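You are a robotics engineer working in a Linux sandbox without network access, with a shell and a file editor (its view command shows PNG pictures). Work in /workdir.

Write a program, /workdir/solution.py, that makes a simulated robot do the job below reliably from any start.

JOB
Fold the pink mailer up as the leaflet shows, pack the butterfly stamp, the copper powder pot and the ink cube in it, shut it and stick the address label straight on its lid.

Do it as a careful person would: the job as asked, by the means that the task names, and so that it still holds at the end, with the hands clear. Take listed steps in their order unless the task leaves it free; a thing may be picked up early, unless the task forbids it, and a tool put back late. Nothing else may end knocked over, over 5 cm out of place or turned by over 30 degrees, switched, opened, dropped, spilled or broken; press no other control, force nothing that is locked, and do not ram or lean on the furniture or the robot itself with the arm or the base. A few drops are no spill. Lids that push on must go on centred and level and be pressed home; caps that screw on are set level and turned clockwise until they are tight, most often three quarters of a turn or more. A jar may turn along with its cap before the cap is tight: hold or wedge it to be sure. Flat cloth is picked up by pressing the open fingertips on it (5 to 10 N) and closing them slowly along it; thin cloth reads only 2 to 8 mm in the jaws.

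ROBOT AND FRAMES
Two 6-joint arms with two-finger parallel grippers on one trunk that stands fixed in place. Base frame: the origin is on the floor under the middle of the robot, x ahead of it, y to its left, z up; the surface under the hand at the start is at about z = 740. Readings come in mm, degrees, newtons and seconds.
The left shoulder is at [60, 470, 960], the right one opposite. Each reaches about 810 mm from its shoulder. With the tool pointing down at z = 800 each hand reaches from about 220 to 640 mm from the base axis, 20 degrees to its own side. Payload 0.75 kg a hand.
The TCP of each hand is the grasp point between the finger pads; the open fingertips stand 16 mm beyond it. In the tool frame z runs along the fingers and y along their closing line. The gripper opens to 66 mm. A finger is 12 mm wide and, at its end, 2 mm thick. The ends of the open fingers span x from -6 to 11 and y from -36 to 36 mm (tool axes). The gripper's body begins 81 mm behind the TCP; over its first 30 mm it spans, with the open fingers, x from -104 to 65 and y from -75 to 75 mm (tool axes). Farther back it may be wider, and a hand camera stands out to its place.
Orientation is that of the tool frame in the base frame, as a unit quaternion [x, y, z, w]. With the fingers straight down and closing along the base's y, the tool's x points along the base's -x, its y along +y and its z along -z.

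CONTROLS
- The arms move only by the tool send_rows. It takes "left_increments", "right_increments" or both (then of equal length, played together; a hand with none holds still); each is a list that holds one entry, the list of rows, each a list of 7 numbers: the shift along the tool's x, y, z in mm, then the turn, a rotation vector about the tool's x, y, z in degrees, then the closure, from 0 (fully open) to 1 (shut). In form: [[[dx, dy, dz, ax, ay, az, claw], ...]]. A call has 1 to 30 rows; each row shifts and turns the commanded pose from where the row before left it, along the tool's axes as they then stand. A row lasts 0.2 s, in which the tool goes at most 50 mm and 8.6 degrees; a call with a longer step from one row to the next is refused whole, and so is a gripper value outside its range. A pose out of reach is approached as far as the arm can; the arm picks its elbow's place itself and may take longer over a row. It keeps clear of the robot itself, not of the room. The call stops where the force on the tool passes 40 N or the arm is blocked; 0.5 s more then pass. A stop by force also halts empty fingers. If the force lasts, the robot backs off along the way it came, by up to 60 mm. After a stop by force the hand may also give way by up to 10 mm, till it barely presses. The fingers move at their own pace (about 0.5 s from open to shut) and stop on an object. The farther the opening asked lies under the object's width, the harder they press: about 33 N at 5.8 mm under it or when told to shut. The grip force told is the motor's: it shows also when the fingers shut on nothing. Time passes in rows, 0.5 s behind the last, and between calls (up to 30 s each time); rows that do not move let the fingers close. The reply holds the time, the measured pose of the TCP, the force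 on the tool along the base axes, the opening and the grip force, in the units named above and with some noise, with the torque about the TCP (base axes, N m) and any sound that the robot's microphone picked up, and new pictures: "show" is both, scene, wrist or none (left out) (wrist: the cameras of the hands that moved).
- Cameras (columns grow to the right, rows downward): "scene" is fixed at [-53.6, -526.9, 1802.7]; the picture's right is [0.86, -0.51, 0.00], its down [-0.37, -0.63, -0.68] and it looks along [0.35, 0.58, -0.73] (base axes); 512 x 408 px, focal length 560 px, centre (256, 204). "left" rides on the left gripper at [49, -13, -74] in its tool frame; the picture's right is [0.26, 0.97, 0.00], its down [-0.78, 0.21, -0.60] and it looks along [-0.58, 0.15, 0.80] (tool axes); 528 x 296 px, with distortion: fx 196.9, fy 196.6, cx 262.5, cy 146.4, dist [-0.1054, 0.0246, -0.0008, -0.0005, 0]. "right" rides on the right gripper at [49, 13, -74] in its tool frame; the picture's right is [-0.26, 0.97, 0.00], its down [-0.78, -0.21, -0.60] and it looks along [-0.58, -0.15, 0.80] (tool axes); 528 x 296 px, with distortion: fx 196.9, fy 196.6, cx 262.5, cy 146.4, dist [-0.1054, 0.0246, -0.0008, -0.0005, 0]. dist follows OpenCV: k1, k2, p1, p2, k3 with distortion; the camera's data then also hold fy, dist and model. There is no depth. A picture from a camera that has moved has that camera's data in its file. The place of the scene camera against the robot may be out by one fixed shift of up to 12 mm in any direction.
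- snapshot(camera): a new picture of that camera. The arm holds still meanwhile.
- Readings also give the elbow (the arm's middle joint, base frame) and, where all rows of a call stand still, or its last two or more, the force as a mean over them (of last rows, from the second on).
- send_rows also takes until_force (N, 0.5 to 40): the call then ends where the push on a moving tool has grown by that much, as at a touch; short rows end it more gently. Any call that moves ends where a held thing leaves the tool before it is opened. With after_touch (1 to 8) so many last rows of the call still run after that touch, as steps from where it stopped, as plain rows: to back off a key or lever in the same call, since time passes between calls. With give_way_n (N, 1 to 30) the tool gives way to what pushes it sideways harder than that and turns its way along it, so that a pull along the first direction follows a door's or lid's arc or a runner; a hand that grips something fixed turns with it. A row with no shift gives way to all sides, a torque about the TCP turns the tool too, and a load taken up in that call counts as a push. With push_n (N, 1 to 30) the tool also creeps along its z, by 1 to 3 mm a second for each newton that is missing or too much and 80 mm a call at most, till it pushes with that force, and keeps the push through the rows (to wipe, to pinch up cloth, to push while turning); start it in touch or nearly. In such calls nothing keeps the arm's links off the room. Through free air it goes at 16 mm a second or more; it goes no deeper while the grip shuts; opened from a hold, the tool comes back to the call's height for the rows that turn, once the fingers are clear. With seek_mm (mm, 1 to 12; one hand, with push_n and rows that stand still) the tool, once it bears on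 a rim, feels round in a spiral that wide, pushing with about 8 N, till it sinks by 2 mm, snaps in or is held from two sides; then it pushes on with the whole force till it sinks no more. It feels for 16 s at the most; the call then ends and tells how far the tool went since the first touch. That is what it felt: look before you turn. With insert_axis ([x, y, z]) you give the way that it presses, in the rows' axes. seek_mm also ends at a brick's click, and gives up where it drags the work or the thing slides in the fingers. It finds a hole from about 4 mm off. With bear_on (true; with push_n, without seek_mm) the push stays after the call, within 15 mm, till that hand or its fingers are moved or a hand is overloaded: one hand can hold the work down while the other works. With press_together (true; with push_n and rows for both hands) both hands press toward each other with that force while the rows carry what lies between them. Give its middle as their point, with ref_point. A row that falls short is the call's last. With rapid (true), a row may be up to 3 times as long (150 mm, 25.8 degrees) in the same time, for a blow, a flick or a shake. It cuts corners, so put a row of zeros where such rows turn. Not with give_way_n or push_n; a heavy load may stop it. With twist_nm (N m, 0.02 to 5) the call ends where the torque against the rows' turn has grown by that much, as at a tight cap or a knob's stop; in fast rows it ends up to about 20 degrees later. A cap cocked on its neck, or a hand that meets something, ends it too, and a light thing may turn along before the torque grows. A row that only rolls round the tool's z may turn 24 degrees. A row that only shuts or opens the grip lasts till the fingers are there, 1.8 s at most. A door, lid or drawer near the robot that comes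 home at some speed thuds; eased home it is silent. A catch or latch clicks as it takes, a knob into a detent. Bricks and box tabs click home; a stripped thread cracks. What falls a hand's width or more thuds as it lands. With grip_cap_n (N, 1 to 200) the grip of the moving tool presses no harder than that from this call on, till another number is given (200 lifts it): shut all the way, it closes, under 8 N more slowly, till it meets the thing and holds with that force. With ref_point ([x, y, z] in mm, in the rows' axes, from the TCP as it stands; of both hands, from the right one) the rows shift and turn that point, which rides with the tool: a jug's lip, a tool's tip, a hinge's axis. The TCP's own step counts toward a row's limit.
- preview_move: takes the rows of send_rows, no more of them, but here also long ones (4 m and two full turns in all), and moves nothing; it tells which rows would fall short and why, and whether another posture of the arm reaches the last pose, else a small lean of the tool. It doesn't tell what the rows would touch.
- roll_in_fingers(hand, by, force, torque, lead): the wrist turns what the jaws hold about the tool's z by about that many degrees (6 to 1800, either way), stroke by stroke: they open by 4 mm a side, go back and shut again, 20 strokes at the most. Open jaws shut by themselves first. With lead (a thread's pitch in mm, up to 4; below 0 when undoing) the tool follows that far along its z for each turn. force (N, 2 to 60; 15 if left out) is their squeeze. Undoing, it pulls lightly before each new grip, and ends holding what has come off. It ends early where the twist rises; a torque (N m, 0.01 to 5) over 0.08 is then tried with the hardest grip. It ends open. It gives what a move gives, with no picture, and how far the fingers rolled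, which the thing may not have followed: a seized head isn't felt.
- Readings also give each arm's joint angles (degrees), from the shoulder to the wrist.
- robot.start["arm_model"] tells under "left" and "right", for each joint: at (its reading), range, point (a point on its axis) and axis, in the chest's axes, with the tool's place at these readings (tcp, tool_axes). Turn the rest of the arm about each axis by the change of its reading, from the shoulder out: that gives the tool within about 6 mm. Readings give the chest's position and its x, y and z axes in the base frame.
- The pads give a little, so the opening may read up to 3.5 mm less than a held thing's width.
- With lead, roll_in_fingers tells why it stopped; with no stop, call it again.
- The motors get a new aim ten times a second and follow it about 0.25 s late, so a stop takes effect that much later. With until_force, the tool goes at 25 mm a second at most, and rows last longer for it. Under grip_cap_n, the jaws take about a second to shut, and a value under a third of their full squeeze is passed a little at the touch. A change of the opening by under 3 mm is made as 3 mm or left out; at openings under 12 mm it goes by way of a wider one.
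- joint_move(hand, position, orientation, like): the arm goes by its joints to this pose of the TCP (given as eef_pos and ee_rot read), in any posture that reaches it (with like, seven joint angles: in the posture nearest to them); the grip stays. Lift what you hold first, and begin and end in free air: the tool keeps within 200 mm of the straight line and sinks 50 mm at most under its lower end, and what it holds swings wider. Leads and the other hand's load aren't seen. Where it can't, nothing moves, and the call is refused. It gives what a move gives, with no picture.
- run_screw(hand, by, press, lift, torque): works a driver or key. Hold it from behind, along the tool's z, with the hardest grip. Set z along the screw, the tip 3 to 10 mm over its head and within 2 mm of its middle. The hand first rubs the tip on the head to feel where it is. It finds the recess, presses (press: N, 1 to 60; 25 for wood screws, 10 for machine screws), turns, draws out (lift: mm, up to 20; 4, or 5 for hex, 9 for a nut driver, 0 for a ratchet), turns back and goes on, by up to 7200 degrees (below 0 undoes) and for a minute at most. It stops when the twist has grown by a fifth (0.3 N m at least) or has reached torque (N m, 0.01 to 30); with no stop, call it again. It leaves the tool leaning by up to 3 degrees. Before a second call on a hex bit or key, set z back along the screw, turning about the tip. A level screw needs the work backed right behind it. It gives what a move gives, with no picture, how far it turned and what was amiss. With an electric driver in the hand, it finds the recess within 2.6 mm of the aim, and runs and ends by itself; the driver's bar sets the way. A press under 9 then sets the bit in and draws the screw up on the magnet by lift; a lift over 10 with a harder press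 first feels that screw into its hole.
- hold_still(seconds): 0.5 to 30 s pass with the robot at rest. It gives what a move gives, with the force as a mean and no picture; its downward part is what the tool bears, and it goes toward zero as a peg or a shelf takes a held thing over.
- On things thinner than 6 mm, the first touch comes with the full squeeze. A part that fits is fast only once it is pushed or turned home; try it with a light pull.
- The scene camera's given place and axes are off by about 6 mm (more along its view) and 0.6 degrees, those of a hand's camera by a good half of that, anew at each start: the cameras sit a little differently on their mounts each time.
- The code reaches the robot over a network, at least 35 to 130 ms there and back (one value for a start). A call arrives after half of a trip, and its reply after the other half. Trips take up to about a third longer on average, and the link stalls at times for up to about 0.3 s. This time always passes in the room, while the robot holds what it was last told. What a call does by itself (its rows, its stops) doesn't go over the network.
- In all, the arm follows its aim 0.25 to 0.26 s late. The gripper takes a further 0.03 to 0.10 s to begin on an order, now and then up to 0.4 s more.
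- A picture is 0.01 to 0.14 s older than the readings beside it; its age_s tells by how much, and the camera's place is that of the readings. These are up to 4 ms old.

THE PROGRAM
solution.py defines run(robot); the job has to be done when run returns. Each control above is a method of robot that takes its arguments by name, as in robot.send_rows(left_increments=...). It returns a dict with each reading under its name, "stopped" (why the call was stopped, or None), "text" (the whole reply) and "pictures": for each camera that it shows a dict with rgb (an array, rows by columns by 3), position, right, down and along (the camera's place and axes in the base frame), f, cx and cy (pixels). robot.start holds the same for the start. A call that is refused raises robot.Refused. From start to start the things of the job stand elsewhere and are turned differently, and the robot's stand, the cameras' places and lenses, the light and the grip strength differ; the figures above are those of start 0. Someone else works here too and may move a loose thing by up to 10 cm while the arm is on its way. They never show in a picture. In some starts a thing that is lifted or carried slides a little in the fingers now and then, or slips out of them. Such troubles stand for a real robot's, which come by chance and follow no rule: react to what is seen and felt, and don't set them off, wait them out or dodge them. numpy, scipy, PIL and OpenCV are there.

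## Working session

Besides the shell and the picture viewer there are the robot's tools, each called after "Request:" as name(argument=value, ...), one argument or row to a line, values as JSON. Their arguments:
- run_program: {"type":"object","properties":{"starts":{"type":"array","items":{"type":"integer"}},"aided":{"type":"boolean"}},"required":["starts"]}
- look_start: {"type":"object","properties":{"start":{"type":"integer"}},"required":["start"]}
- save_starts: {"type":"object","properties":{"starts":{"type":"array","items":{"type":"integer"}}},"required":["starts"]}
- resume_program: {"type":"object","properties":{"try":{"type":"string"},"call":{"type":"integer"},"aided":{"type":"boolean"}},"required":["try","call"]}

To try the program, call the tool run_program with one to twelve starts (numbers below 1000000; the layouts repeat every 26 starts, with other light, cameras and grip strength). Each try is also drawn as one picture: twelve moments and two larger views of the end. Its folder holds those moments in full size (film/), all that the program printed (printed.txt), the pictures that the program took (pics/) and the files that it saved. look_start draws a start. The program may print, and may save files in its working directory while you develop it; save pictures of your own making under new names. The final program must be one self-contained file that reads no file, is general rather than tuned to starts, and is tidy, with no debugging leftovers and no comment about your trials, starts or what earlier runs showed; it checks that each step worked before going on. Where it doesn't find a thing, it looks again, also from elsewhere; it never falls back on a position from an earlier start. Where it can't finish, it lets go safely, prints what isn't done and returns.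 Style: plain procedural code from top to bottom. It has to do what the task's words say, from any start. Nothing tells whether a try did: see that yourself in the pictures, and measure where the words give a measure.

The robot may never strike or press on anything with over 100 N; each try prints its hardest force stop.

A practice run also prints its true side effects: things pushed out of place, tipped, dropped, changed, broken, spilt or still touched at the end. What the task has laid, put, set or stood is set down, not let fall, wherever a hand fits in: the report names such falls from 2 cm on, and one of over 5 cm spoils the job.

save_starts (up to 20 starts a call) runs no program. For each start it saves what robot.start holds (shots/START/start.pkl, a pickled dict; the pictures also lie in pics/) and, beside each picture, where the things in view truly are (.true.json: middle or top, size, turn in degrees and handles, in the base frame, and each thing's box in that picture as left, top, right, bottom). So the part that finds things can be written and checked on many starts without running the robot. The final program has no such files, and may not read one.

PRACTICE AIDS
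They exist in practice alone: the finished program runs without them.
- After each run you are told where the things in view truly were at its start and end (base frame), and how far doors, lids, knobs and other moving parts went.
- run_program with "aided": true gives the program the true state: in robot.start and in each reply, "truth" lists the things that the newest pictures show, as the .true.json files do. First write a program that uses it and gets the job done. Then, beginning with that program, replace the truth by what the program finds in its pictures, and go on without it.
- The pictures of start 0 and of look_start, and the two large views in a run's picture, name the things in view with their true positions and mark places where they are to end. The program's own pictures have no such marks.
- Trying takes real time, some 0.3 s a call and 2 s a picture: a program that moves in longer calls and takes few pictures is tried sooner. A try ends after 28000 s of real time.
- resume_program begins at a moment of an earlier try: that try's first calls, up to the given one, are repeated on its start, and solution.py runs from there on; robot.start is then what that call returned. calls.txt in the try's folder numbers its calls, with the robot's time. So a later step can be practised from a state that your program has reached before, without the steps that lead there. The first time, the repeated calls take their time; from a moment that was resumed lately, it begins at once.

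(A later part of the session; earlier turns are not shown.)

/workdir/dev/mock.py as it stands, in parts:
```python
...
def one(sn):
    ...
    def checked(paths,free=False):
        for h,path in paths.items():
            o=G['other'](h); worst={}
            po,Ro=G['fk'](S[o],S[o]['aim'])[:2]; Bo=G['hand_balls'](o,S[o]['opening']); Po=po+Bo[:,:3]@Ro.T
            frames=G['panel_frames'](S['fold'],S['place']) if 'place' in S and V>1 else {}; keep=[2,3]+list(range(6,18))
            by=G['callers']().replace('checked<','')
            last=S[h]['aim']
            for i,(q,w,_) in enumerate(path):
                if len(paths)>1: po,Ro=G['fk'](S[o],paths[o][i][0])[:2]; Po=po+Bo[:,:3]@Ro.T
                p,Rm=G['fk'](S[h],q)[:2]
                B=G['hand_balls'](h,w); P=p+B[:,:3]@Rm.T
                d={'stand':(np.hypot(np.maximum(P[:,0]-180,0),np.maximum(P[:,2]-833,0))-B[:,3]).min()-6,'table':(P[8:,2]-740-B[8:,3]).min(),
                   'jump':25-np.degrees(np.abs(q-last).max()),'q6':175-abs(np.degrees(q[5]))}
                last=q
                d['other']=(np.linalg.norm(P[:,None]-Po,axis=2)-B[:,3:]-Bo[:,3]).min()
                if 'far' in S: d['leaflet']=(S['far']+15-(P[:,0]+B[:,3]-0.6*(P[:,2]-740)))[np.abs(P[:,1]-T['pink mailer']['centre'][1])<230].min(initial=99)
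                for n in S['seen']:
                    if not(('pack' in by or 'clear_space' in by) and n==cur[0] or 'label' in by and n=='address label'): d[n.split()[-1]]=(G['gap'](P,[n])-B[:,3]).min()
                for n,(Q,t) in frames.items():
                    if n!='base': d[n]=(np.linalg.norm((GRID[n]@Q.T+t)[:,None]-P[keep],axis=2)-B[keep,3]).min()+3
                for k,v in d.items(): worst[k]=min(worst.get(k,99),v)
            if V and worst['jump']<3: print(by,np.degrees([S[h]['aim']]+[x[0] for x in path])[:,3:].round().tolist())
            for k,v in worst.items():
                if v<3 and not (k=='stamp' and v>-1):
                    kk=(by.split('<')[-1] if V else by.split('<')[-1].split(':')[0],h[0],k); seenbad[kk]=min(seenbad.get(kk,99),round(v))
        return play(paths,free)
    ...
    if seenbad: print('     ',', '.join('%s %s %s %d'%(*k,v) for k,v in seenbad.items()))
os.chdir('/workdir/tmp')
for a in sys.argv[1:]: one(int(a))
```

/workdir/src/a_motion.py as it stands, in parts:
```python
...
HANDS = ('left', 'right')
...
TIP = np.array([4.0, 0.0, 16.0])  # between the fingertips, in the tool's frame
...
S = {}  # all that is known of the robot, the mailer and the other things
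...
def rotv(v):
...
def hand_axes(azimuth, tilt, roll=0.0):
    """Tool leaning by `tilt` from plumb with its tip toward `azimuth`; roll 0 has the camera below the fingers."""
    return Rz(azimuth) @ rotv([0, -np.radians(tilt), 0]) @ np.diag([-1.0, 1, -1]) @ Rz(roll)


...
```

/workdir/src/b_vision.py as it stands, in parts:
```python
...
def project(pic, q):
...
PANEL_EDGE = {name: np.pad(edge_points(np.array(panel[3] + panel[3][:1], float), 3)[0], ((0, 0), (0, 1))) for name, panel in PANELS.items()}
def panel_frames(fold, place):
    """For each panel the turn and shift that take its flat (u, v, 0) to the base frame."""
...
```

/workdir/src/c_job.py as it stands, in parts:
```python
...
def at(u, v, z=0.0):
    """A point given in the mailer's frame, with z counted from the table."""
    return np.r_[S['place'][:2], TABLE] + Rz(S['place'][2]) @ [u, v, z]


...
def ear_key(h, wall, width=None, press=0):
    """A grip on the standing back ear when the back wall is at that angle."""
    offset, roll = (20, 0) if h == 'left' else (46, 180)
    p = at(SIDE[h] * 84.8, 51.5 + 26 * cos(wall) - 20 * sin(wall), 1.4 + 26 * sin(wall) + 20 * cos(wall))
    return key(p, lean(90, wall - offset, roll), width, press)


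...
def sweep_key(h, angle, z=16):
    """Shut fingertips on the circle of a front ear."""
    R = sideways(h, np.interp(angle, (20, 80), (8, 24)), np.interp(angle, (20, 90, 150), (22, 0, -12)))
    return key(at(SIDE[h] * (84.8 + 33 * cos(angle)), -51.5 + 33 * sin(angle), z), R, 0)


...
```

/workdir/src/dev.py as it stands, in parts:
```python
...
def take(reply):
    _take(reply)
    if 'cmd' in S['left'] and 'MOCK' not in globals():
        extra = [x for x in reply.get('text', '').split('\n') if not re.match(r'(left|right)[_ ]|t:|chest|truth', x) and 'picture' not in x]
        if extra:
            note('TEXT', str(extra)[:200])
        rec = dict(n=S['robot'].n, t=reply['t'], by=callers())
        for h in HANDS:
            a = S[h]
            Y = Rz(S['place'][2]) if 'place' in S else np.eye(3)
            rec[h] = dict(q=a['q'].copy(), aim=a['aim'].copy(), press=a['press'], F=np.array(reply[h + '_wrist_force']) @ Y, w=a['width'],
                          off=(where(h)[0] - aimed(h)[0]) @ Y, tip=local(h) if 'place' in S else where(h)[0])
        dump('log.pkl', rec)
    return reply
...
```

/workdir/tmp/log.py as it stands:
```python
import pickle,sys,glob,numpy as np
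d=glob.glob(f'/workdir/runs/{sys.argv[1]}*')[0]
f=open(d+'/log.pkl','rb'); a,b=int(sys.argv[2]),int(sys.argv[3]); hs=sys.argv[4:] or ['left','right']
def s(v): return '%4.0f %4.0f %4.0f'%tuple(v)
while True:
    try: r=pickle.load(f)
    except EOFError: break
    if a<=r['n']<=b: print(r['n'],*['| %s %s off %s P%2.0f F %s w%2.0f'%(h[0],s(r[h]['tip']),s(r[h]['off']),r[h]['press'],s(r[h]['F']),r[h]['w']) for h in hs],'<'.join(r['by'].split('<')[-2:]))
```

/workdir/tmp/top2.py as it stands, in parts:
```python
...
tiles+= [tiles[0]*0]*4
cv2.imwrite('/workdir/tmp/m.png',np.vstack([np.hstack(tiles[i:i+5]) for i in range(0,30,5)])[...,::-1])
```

View /workdir/runs/060_start5/film.png

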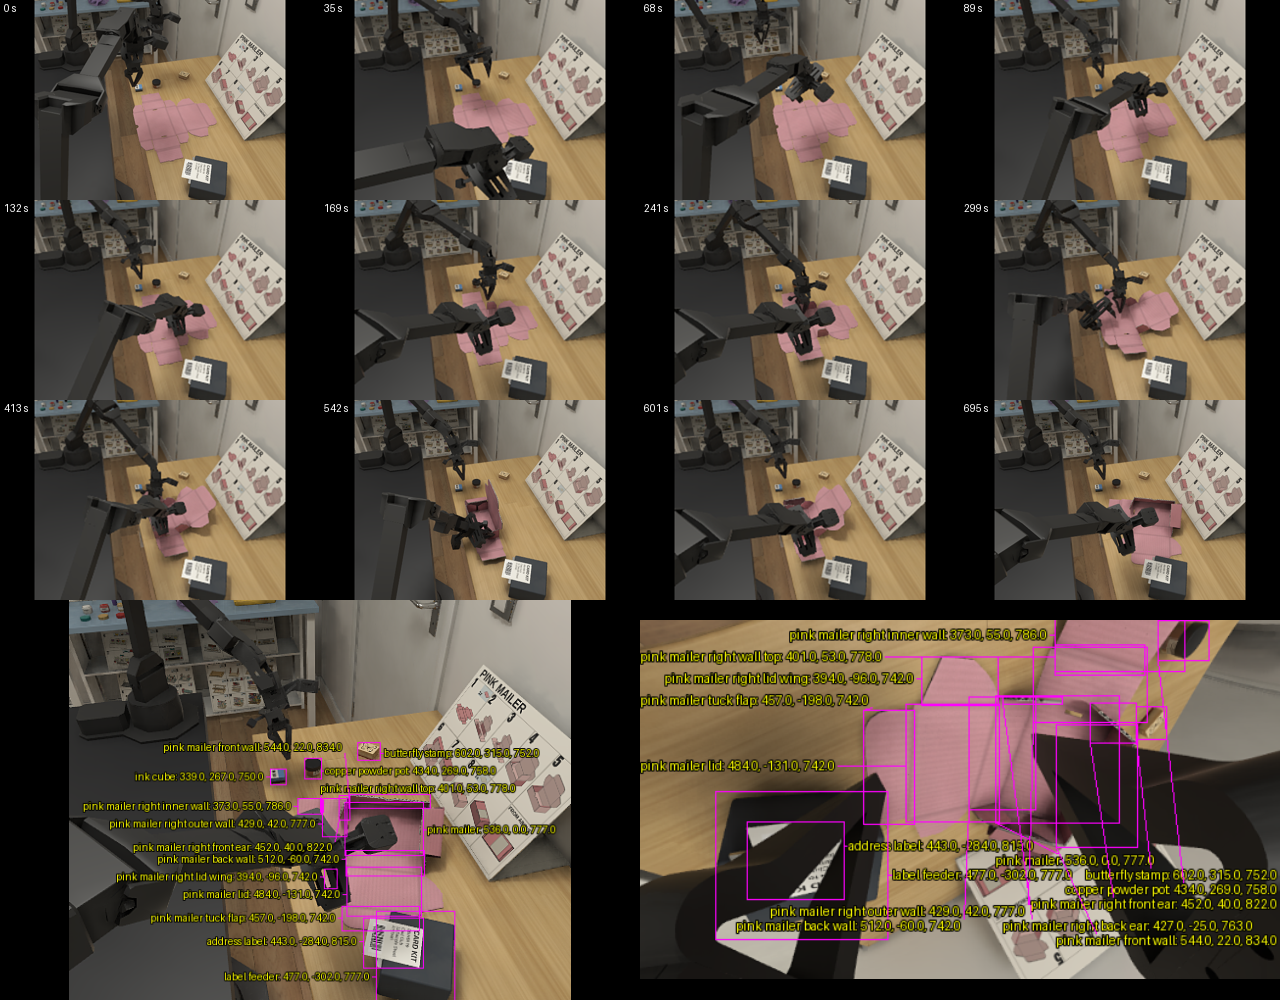

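```bash
cd /workdir && sed -i "s/|chest|truth', x)/|chest|truth|stops so far', x)/" src/dev.py; python3 tmp/log.py 060 232 274; ls -la --time-style=full-iso runs/060_start5/ | awk '{print $7,$9,$5}' | cut -c1-8,19- | head -30; ls runs/060_start5/pics | wc -l; grep -A14 "held \[" runs/051*/printed.txt | cut -c1-190
```

```text
232 | l -190  -26  141 off   -2   -1    1 P 0 F    2    2   -2 w66 | r   87   62  110 off    2   -0   -0 P 0 F   15  -17   -2 w33 pinch<roll_side:1161
233 | l -190  -26  141 off   -2   -1    2 P 0 F    3    3   -3 w66 | r   87   62  110 off    2    0    0 P 0 F   15  -17   -3 w33 pinch<roll_side:1161
234 | l -190  -26  141 off   -2   -1    2 P 0 F    2    2   -2 w66 | r   85   62   28 off   -0    0   -4 P 0 F   14  -15    1 w33 pinch<roll_side:1161
235 | l -190  -26  142 off   -2   -1    2 P 0 F    3    1   -2 w66 | r   84   63   32 off   -1    1   -0 P 0 F  -15   18   -5 w33 pinch<roll_side:1161
236 | l -190  -26  142 off   -2   -1    2 P 0 F    1    2   -2 w66 | r   84   63   33 off   -0   -0    0 P 0 F   -7    8    0 w 2 pinch<roll_side:1161
237 | l -190  -26  142 off   -2   -1    2 P 0 F    2    2   -2 w66 | r   85   62   32 off    0   -1   -0 P 6 F   -6    6   11 w 2 pinch<roll_side:1161
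238 | l -190  -26  142 off   -2   -1    2 P 0 F    2    2   -2 w66 | r   85   37   30 off    0    1   -0 P11 F   -1   -1   11 w 2 turn_ear<roll_side:1163
241 | l -175  -22  113 off    1    2    3 P 0 F   -1    3    4 w66 | r   84   37   30 off    0    1   -0 P11 F   -0   -0   13 w 2 raise_side<roll_side:1169
242 | l -174  -23   25 off    1    1    1 P 0 F   -3   -4    4 w66 | r   84   37   30 off    0    1   -0 P11 F    1   -1   13 w 2 raise_side<roll_side:1169
243 | l -138  -23   54 off   -2    1   -6 P 0 F   -1   -1   -6 w66 | r   84   37   30 off    0    2   -0 P11 F    0   -0   13 w 2 raise_side<roll_side:1169
244 | l  -66  -21  101 off   -3    3   -3 P 0 F   -9   -5    2 w66 | r   84   37   30 off    0    2   -0 P11 F    0   -1   12 w 2 raise_side<roll_side:1169
245 | l -176  -25  129 off   -0   -1   -3 P 0 F    6    6   -3 w66 | r   84   37   30 off    0    2   -0 P11 F    2   -1   12 w 2 raise_side<roll_side:1169
249 | l -182  -12  110 off    0    1   -0 P 0 F    1    2    4 w14 | r   84   37   30 off    0    2   -0 P11 F    2   -2   12 w 2 descend<roll_side:1171
250 | l -182  -12   50 off   -0    1    1 P 0 F   -1   -0    3 w14 | r   84   37   29 off    0    2   -1 P11 F    1   -1   13 w 2 descend<roll_side:1171
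251 | l -181  -13   48 off    1   -0   -1 P 0 F    2    2    2 w14 | r   84   37   29 off    0    2   -1 P11 F    1   -1   11 w 2 descend<roll_side:1171
252 | l  -80   -8   62 off   -6    4    9 P 0 F  -10   -5    6 w32 | r   84   37   29 off    0    2   -1 P11 F    1   -1   11 w 2 glide<roll_side:1172
253 | l  -75   -8   53 off   -2    4    1 P 0 F   -9   -5    6 w35 | r   84   37   29 off    0    2   -1 P11 F    2   -0   12 w 2 glide<roll_side:1172
254 | l  -74   -8   53 off   -1    4    1 P 0 F   -7   -4    5 w35 | r   84   32   26 off   -0    3    1 P11 F    1    2   10 w 2 turn_ear<roll_side:1175
255 | l  -77   -6   14 off   -3    7    1 P 0 F  -11   -4    5 w30 | r   86   33   26 off    1    4    1 P11 F    1    1   12 w 2 glide<roll_side:1176
256 | l  -82   -7   24 off   -3    7    2 P 0 F  -14   -5    6 w13 | r   86   33   26 off    2    4    1 P11 F    3   -1   14 w 2 glide<roll_side:1179
257 | l  -84   -6   24 off   -5    8    2 P 0 F  -15   -5    7 w10 | r   87   34   26 off    2    4    1 P11 F    3   -1   13 w 2 grip<roll_side:1180
258 | l  -84   -5   24 off   -5    9    2 P 0 F  -17   -7    6 w 9 | r   87   34   26 off    2    4    1 P11 F    4    0   13 w 2 grip<roll_side:1181
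259 | l  -87   -1   18 off   -3    4   -6 P10 F   -7   -4    8 w10 | r   86   34   26 off    2    4    1 P11 F    1    2   10 w 2 glide<roll_side:1184
260 | l  -87   -1   17 off   -3    4   -7 P18 F    8    4   12 w10 | r   86   33   26 off    1    4    1 P11 F    1    2   11 w 2 glide<roll_side:1184
261 | l  -89    4   18 off   -1    6    1 P 0 F    1   -2   -2 w10 | r   86   33   26 off    1    4    1 P11 F    2    1   12 w 2 glide<roll_side:1185
262 | l  -89    6   18 off   -2    7    1 P 0 F   -3   -2   -3 w33 | r   86   33   26 off    1    4    1 P11 F    3   -0   12 w 2 grip<roll_side:1186
263 | l  -92    5   72 off   -5    6   -3 P 0 F    0    1   -6 w33 | r   85   33   26 off   -0    3    1 P11 F    1    1   10 w 2 rise<roll_side:1187
264 | l  -85  -14   68 off   -2    2   -1 P 0 F   11    6   -3 w 0 | r   85   33   26 off   -0    3    1 P11 F    0    1   11 w 2 settle<roll_side:1189
265 | l  -84  -16   68 off   -0   -0   -1 P 0 F   10    5   -4 w 0 | r   84   33   26 off   -0    3    1 P11 F    1    1   11 w 2 settle<roll_side:1189
266 | l  -84  -18   59 off   -0   -2    2 P13 F    2   -0   20 w 0 | r   85   33   26 off   -0    3    0 P11 F   -0    3    9 w 2 glide<roll_side:1191
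267 | l  -83  -18   59 off    0   -2    2 P22 F   -1    0   28 w 0 | r   84   33   26 off   -0    3    0 P11 F   -0    2   10 w 2 glide<roll_side:1191
268 | l  -82  -17   75 off    1   -1    0 P 0 F   -1    1   -6 w 0 | r   84   32   26 off   -0    3    0 P11 F    1   -1   11 w 2 rise<roll_side:1192
269 | l  -83  -18   89 off    1   -2   -1 P 0 F   -1    0   -6 w 0 | r   84   32   26 off   -0    3    0 P11 F    1    1   12 w 2 look<roll_side:1196
270 | l -170  -29  143 off    2   -1    3 P 0 F    7    5   -2 w66 | r   84   32   26 off   -0    3    0 P11 F    0    1   12 w 2 look<roll_side:1196
274 | l -164  -47  143 off    0   -0    1 P 0 F    5    6   -2 w66 | r   84   38   30 off   -0    3    0 P11 F    5   -3    5 w 2 turn_ear<roll_side:1163
  
03:45:49 . 4096
03:30:41 .. 4096
00:00:00 calls.txt 7518
03:31:37 ck_00.pkl 8270
03:31:43 ck_01.pkl 8270
03:31:51 ck_02.pkl 8263
03:32:47 ck_03.pkl 8290
03:33:26 ck_04.pkl 8290
03:34:25 ck_05.pkl 8290
03:35:06 ck_06.pkl 8290
03:36:47 ck_07.pkl 8290
03:37:27 ck_08.pkl 8290
03:38:12 ck_09.pkl 8290
03:38:58 ck_10.pkl 8290
03:39:27 ck_11.pkl 8290
03:45:35 data.pkl 17998089
03:45:49 film 4096
00:00:00 film.png 1425549
03:45:35 log.pkl 256202
03:45:35 notes.txt 7168
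03:45:35 pics 4096
03:45:35 printed.txt 745
03:30:41 solution.py 66890
172
[439s] held [358.0, 34.0, 741.0] y-88.0 t0 Lfe=90 Lin=87 Lout=90 Ltop=93 Lbe=90 F=89 B=89 Rbe=90 Rfe=87
== s_swap done, call 246
[461s]  raising [ 93.  -20.2  86. ] [359.0, 37.0, 742.0] y-88.0 t1 Lfe=90 Lin=88 Lout=90 Ltop=93 Rin=35 Rtop=8 Rfe=88 F=89 Rout=73
== s_side2 done, call 257
[482s]  curled [ 59.1 -10.6  18.3] 30.0 [-4.3, -12.0, 7.4] [361.0, 39.0, 743.0] y-87.0 t1 Lfe=90 Rin=55 Rout=90 Rfe=90 Lin=88 Lout=90 Rtop=99 Ltop=93 Rbe=90 Lbe=90
[485s]  pinched [ 78.9 -12.8  20.3] 8.6 [-3.1, -13.5, 2.1] [360.0, 38.0, 745.0] y-88.0 t0 Lfe=90 Rfe=90 Rin=107 Rout=90 Lin=88 Lout=90 Rtop=73 Ltop=93 Rbe=90 Lbe=90 F=89
[488s]  slid [ 79.3 -13.3  17.5] 8.6 [0.8, 2.7, 18.0] [359.0, 38.0, 743.0] y-88.0 t1 Lfe=89 Rfe=90 Rin=106 Rout=90 Lin=88 Lout=90 Rtop=74 Ltop=93 Rbe=90 Lbe=89
[490s]  slid [ 79.5 -13.3  17. ] 8.6 [6.5, 9.1, 23.8] [359.0, 38.0, 743.0] y-88.0 t1 Lfe=89 Rfe=90 Rin=102 Rout=90 Lin=88 Lout=90 Rtop=79 Ltop=93 Rbe=90 Lbe=89 F=89
[493s]  opened [ 64.3 -11.8  18.2] 33.5 [-0.4, 0.2, -3.6] [360.0, 38.0, 744.0] y-88.0 t1 Lfe=89 Rin=100 Rfe=89 Rout=90 Lin=88 Lout=90 Rtop=79 Ltop=93 Rbe=89 Lbe=89
TEXT ['heard: click']
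[500s]  press 13 [ 84.3 -17.7  57.8] [1.9, 4.0, 20.2] [360.0, 37.0, 744.0] y-88.0 t1 Lfe=89 Lin=88 Lout=90 Rtop=94 Ltop=92 Rfe=90 Lbe=89 Rin=85 Rout=90 Rbe=90
[501s]  press 22 [ 84.4 -17.6  57.7] [2.1, 3.8, 26.8] [360.0, 37.0, 744.0] y-88.0 t1 Lfe=89 Lin=88 Lout=90 Rtop=94 Ltop=92 Rfe=90 Lbe=89 Rin=85 Rout=90 Rbe=90
[511s] tray [364.0, 32.0, 741.0] y-88.0 t0 Rtop=94 Rfe=89 Rin=85 Rout=90 Ltop=91 Rbe=89 Lfe=89 Lin=88 Lout=90 F=89
== s_roll2 done, call 290
```

```bash
cd /workdir && cat > tmp/data.py <<'E'
import pickle, glob, cv2, numpy as np
def load(run):
    d=glob.glob(f'/workdir/runs/{run}*')[0]; f=open(d+'/data.pkl','rb'); out=[]
    while True:
        try: r=pickle.load(f)
        except EOFError: return out
        for p in r['pics']: p['rgb']=cv2.imdecode(p.pop('png'),1)
        out.append(r)
E
python3 - <<'E'
import sys; sys.path.insert(0,'/workdir/tmp')
from data import *
D=load('060')
sh=lambda n:n.replace('pink mailer','').replace(' left ','L').replace(' right ','R').replace(' wall','').replace('front ear','fe').replace('back ear','be').strip()[:6]
for r in D:
    if r['n'] in (43,63,221,248,273):
        print(r['n'],r['by'])
        for p in r['pics']: print('  ',len(p['truth']),[sh(n) for n in p['truth']])
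L=[r for r in D if r['kind']=='locate'][:24]
sel=[L[i] for i in (0,2,8,10,11,13,15,19,22,23)]
ims=[np.hstack([p['rgb'] for p in r['pics']]) for r in sel]
for im,r in zip(ims,sel): cv2.putText(im,str(r['n']),(4,20),0,0.7,(255,255,0),2)
im=np.vstack([np.hstack(ims[i:i+2]) for i in range(0,10,2)])
cv2.imwrite('/workdir/tmp/m.png',cv2.resize(im,None,fx=0.8,fy=0.8,interpolation=cv2.INTER_AREA)[...,::-1])
E
```

```text
43 context<locate<look<turn_blank:981
   16 ['', 'butter', 'inside', 'copper', 'ink cu', 'addres', 'Linner', 'Lwall ', 'Rinner', 'Rwall ', 'Louter', 'Router', 'Rfe', 'Lfe', 'Lbe', 'Rbe']
   16 ['', 'butter', 'inside', 'copper', 'ink cu', 'addres', 'Linner', 'Lwall ', 'Rinner', 'Rwall ', 'Louter', 'Router', 'Rfe', 'Lfe', 'Lbe', 'Rbe']
63 context<locate<look<fold_back_ear:1042
   16 ['', 'butter', 'inside', 'copper', 'ink cu', 'addres', 'back', 'Rbe', 'Router', 'Rwall ', 'lid', 'Rlid w', 'Lbe', 'front', 'Rinner', 'Linner']
   16 ['', 'butter', 'inside', 'copper', 'ink cu', 'addres', 'back', 'Rbe', 'Router', 'Rwall ', 'lid', 'Rlid w', 'Lbe', 'front', 'Rinner', 'Linner']
221 context<locate<look<right_front_wall:1135
   16 ['', 'butter', 'inside', 'copper', 'ink cu', 'addres', 'front', 'back', 'Rfe', 'Rbe', 'Router', 'Lfe', 'Lbe', 'Louter', 'Rwall ', 'lid']
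   16 ['', 'butter', 'inside', 'copper', 'ink cu', 'addres', 'front', 'back', 'Rfe', 'Rbe', 'Router', 'Lfe', 'Lbe', 'Louter', 'Rwall ', 'lid']
248 context<locate<look<roll_side:1170
   16 ['', 'butter', 'inside', 'copper', 'ink cu', 'addres', 'Rbe', 'Router', 'Rfe', 'Rwall ', 'Rlid w', 'back', 'Rinner', 'Linner', 'front', 'lid']
   16 ['', 'butter', 'inside', 'copper', 'ink cu', 'addres', 'Rbe', 'Router', 'Rfe', 'Rwall ', 'Rlid w', 'back', 'Rinner', 'Linner', 'front', 'lid']
273 context<locate<look<roll_side:1196
   16 ['', 'butter', 'inside', 'copper', 'ink cu', 'addres', 'Rbe', 'Router', 'Rfe', 'Rwall ', 'Rlid w', 'Rinner', 'back', 'front', 'lid', 'Linner']
   16 ['', 'butter', 'inside', 'copper', 'ink cu', 'addres', 'Rbe', 'Router', 'Rfe', 'Rwall ', 'Rlid w', 'Rinner', 'back', 'front', 'lid', 'Linner']
```

View /workdir/tmp/m.png

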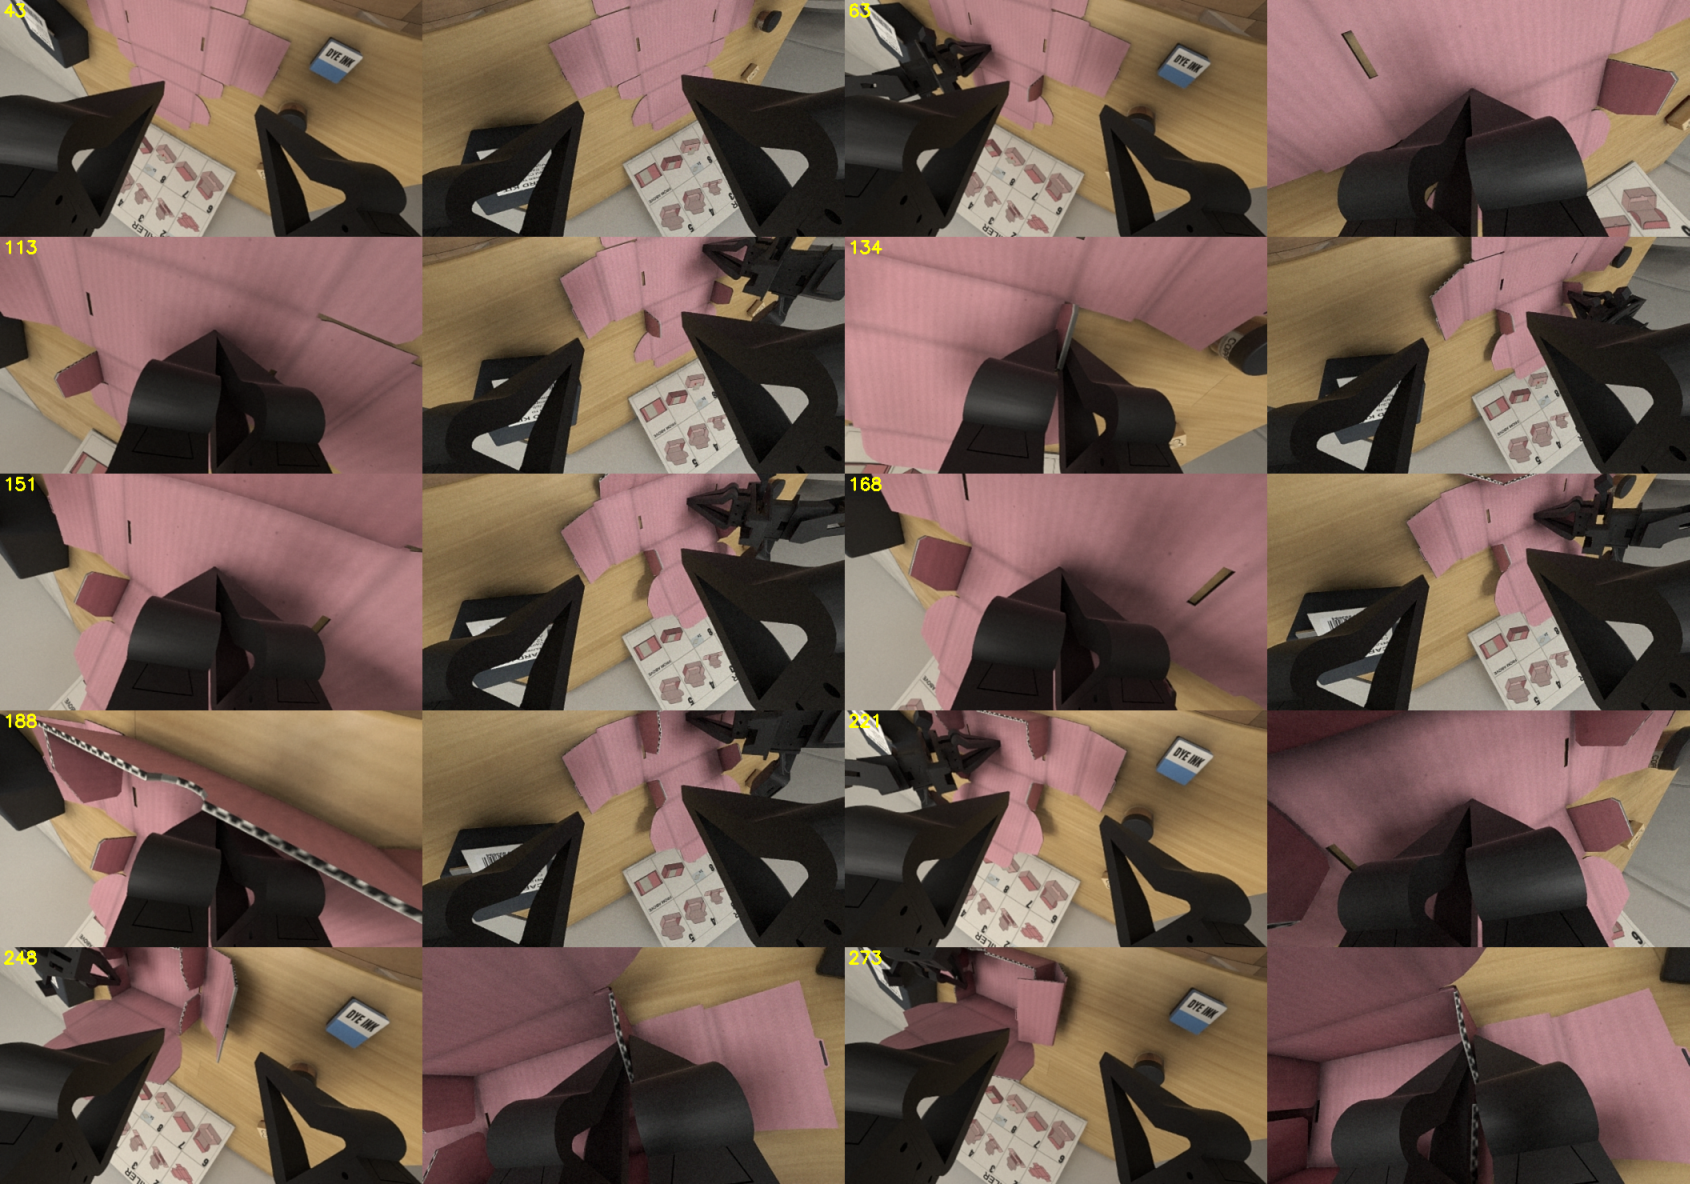

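```bash
cd /workdir && cat > tmp/views.py <<'E'
import sys; sys.path.insert(0,'/workdir/tmp')
from data import *
G={}; exec(''.join(open('/workdir/src/%s.py'%n).read() for n in ('a_motion','b_vision','c_job')),G); globals().update(G)
D=load('060'); pic=[r for r in D if r['n']==113][0]['pics'][1]
mask=pic['rgb'].max(-1)<62; mask[:100]=0
mask=cv2.morphologyEx(mask.astype(np.uint8),cv2.MORPH_OPEN,np.ones((5,5)))>0
S['place']=np.array([0,0,-90.])
states=[{'left back ear':90,'right back ear':90,'left inner':25,'right inner':25},{'left back ear':90,'right back ear':90,'left inner':25,'right inner':25,'front':80,'back':35,'right front ear':85,'left front ear':-30},
 {'left back ear':90,'right back ear':90,'front':90,'back':90,'right front ear':90,'left front ear':90,'left wing':100,'right wing':100,'tuck':55,**{h+k:90 for h in HANDS for k in (' outer',' top',' inner')}}]
rows=[]
for (u,v,z,az,tilt,pitch,roll) in ((170,-90,170,90,28,14,90),(180,0,200,90,15,0,0),(150,-80,200,55,15,0,0),(130,-70,220,40,15,0,0)):
    R=rotv([0,-np.radians(pitch),0])@hand_axes(az,tilt,roll); p=at(u,v,z)-R@TIP
    c=p+R@pic['seat'][0]; C=R@pic['seat'][1]; row=[]
    for st in states:
        im=np.full((296,528,3),(200,170,110),np.uint8); fr=panel_frames(st,S['place'])
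        polys=[(np.linalg.norm((PANEL_EDGE[n]@Q.T+t).mean(0)-c),project(pic,(PANEL_EDGE[n]@Q.T+t-c)@C)) for n,(Q,t) in fr.items()]
        for d,uv in sorted(polys,key=lambda x:-x[0]):
            cv2.fillPoly(im,[uv.astype(np.int32)],(220,140,170)); cv2.polylines(im,[uv.astype(np.int32)],True,(60,0,0))
        im[mask]//=4; row.append(im)
    rows.append(np.hstack(row))
cv2.imwrite('/workdir/tmp/m.png',cv2.resize(np.vstack(rows),None,fx=.75,fy=.75,interpolation=cv2.INTER_AREA)[...,::-1])
E
python3 tmp/views.py
```

```text
(no output)
```

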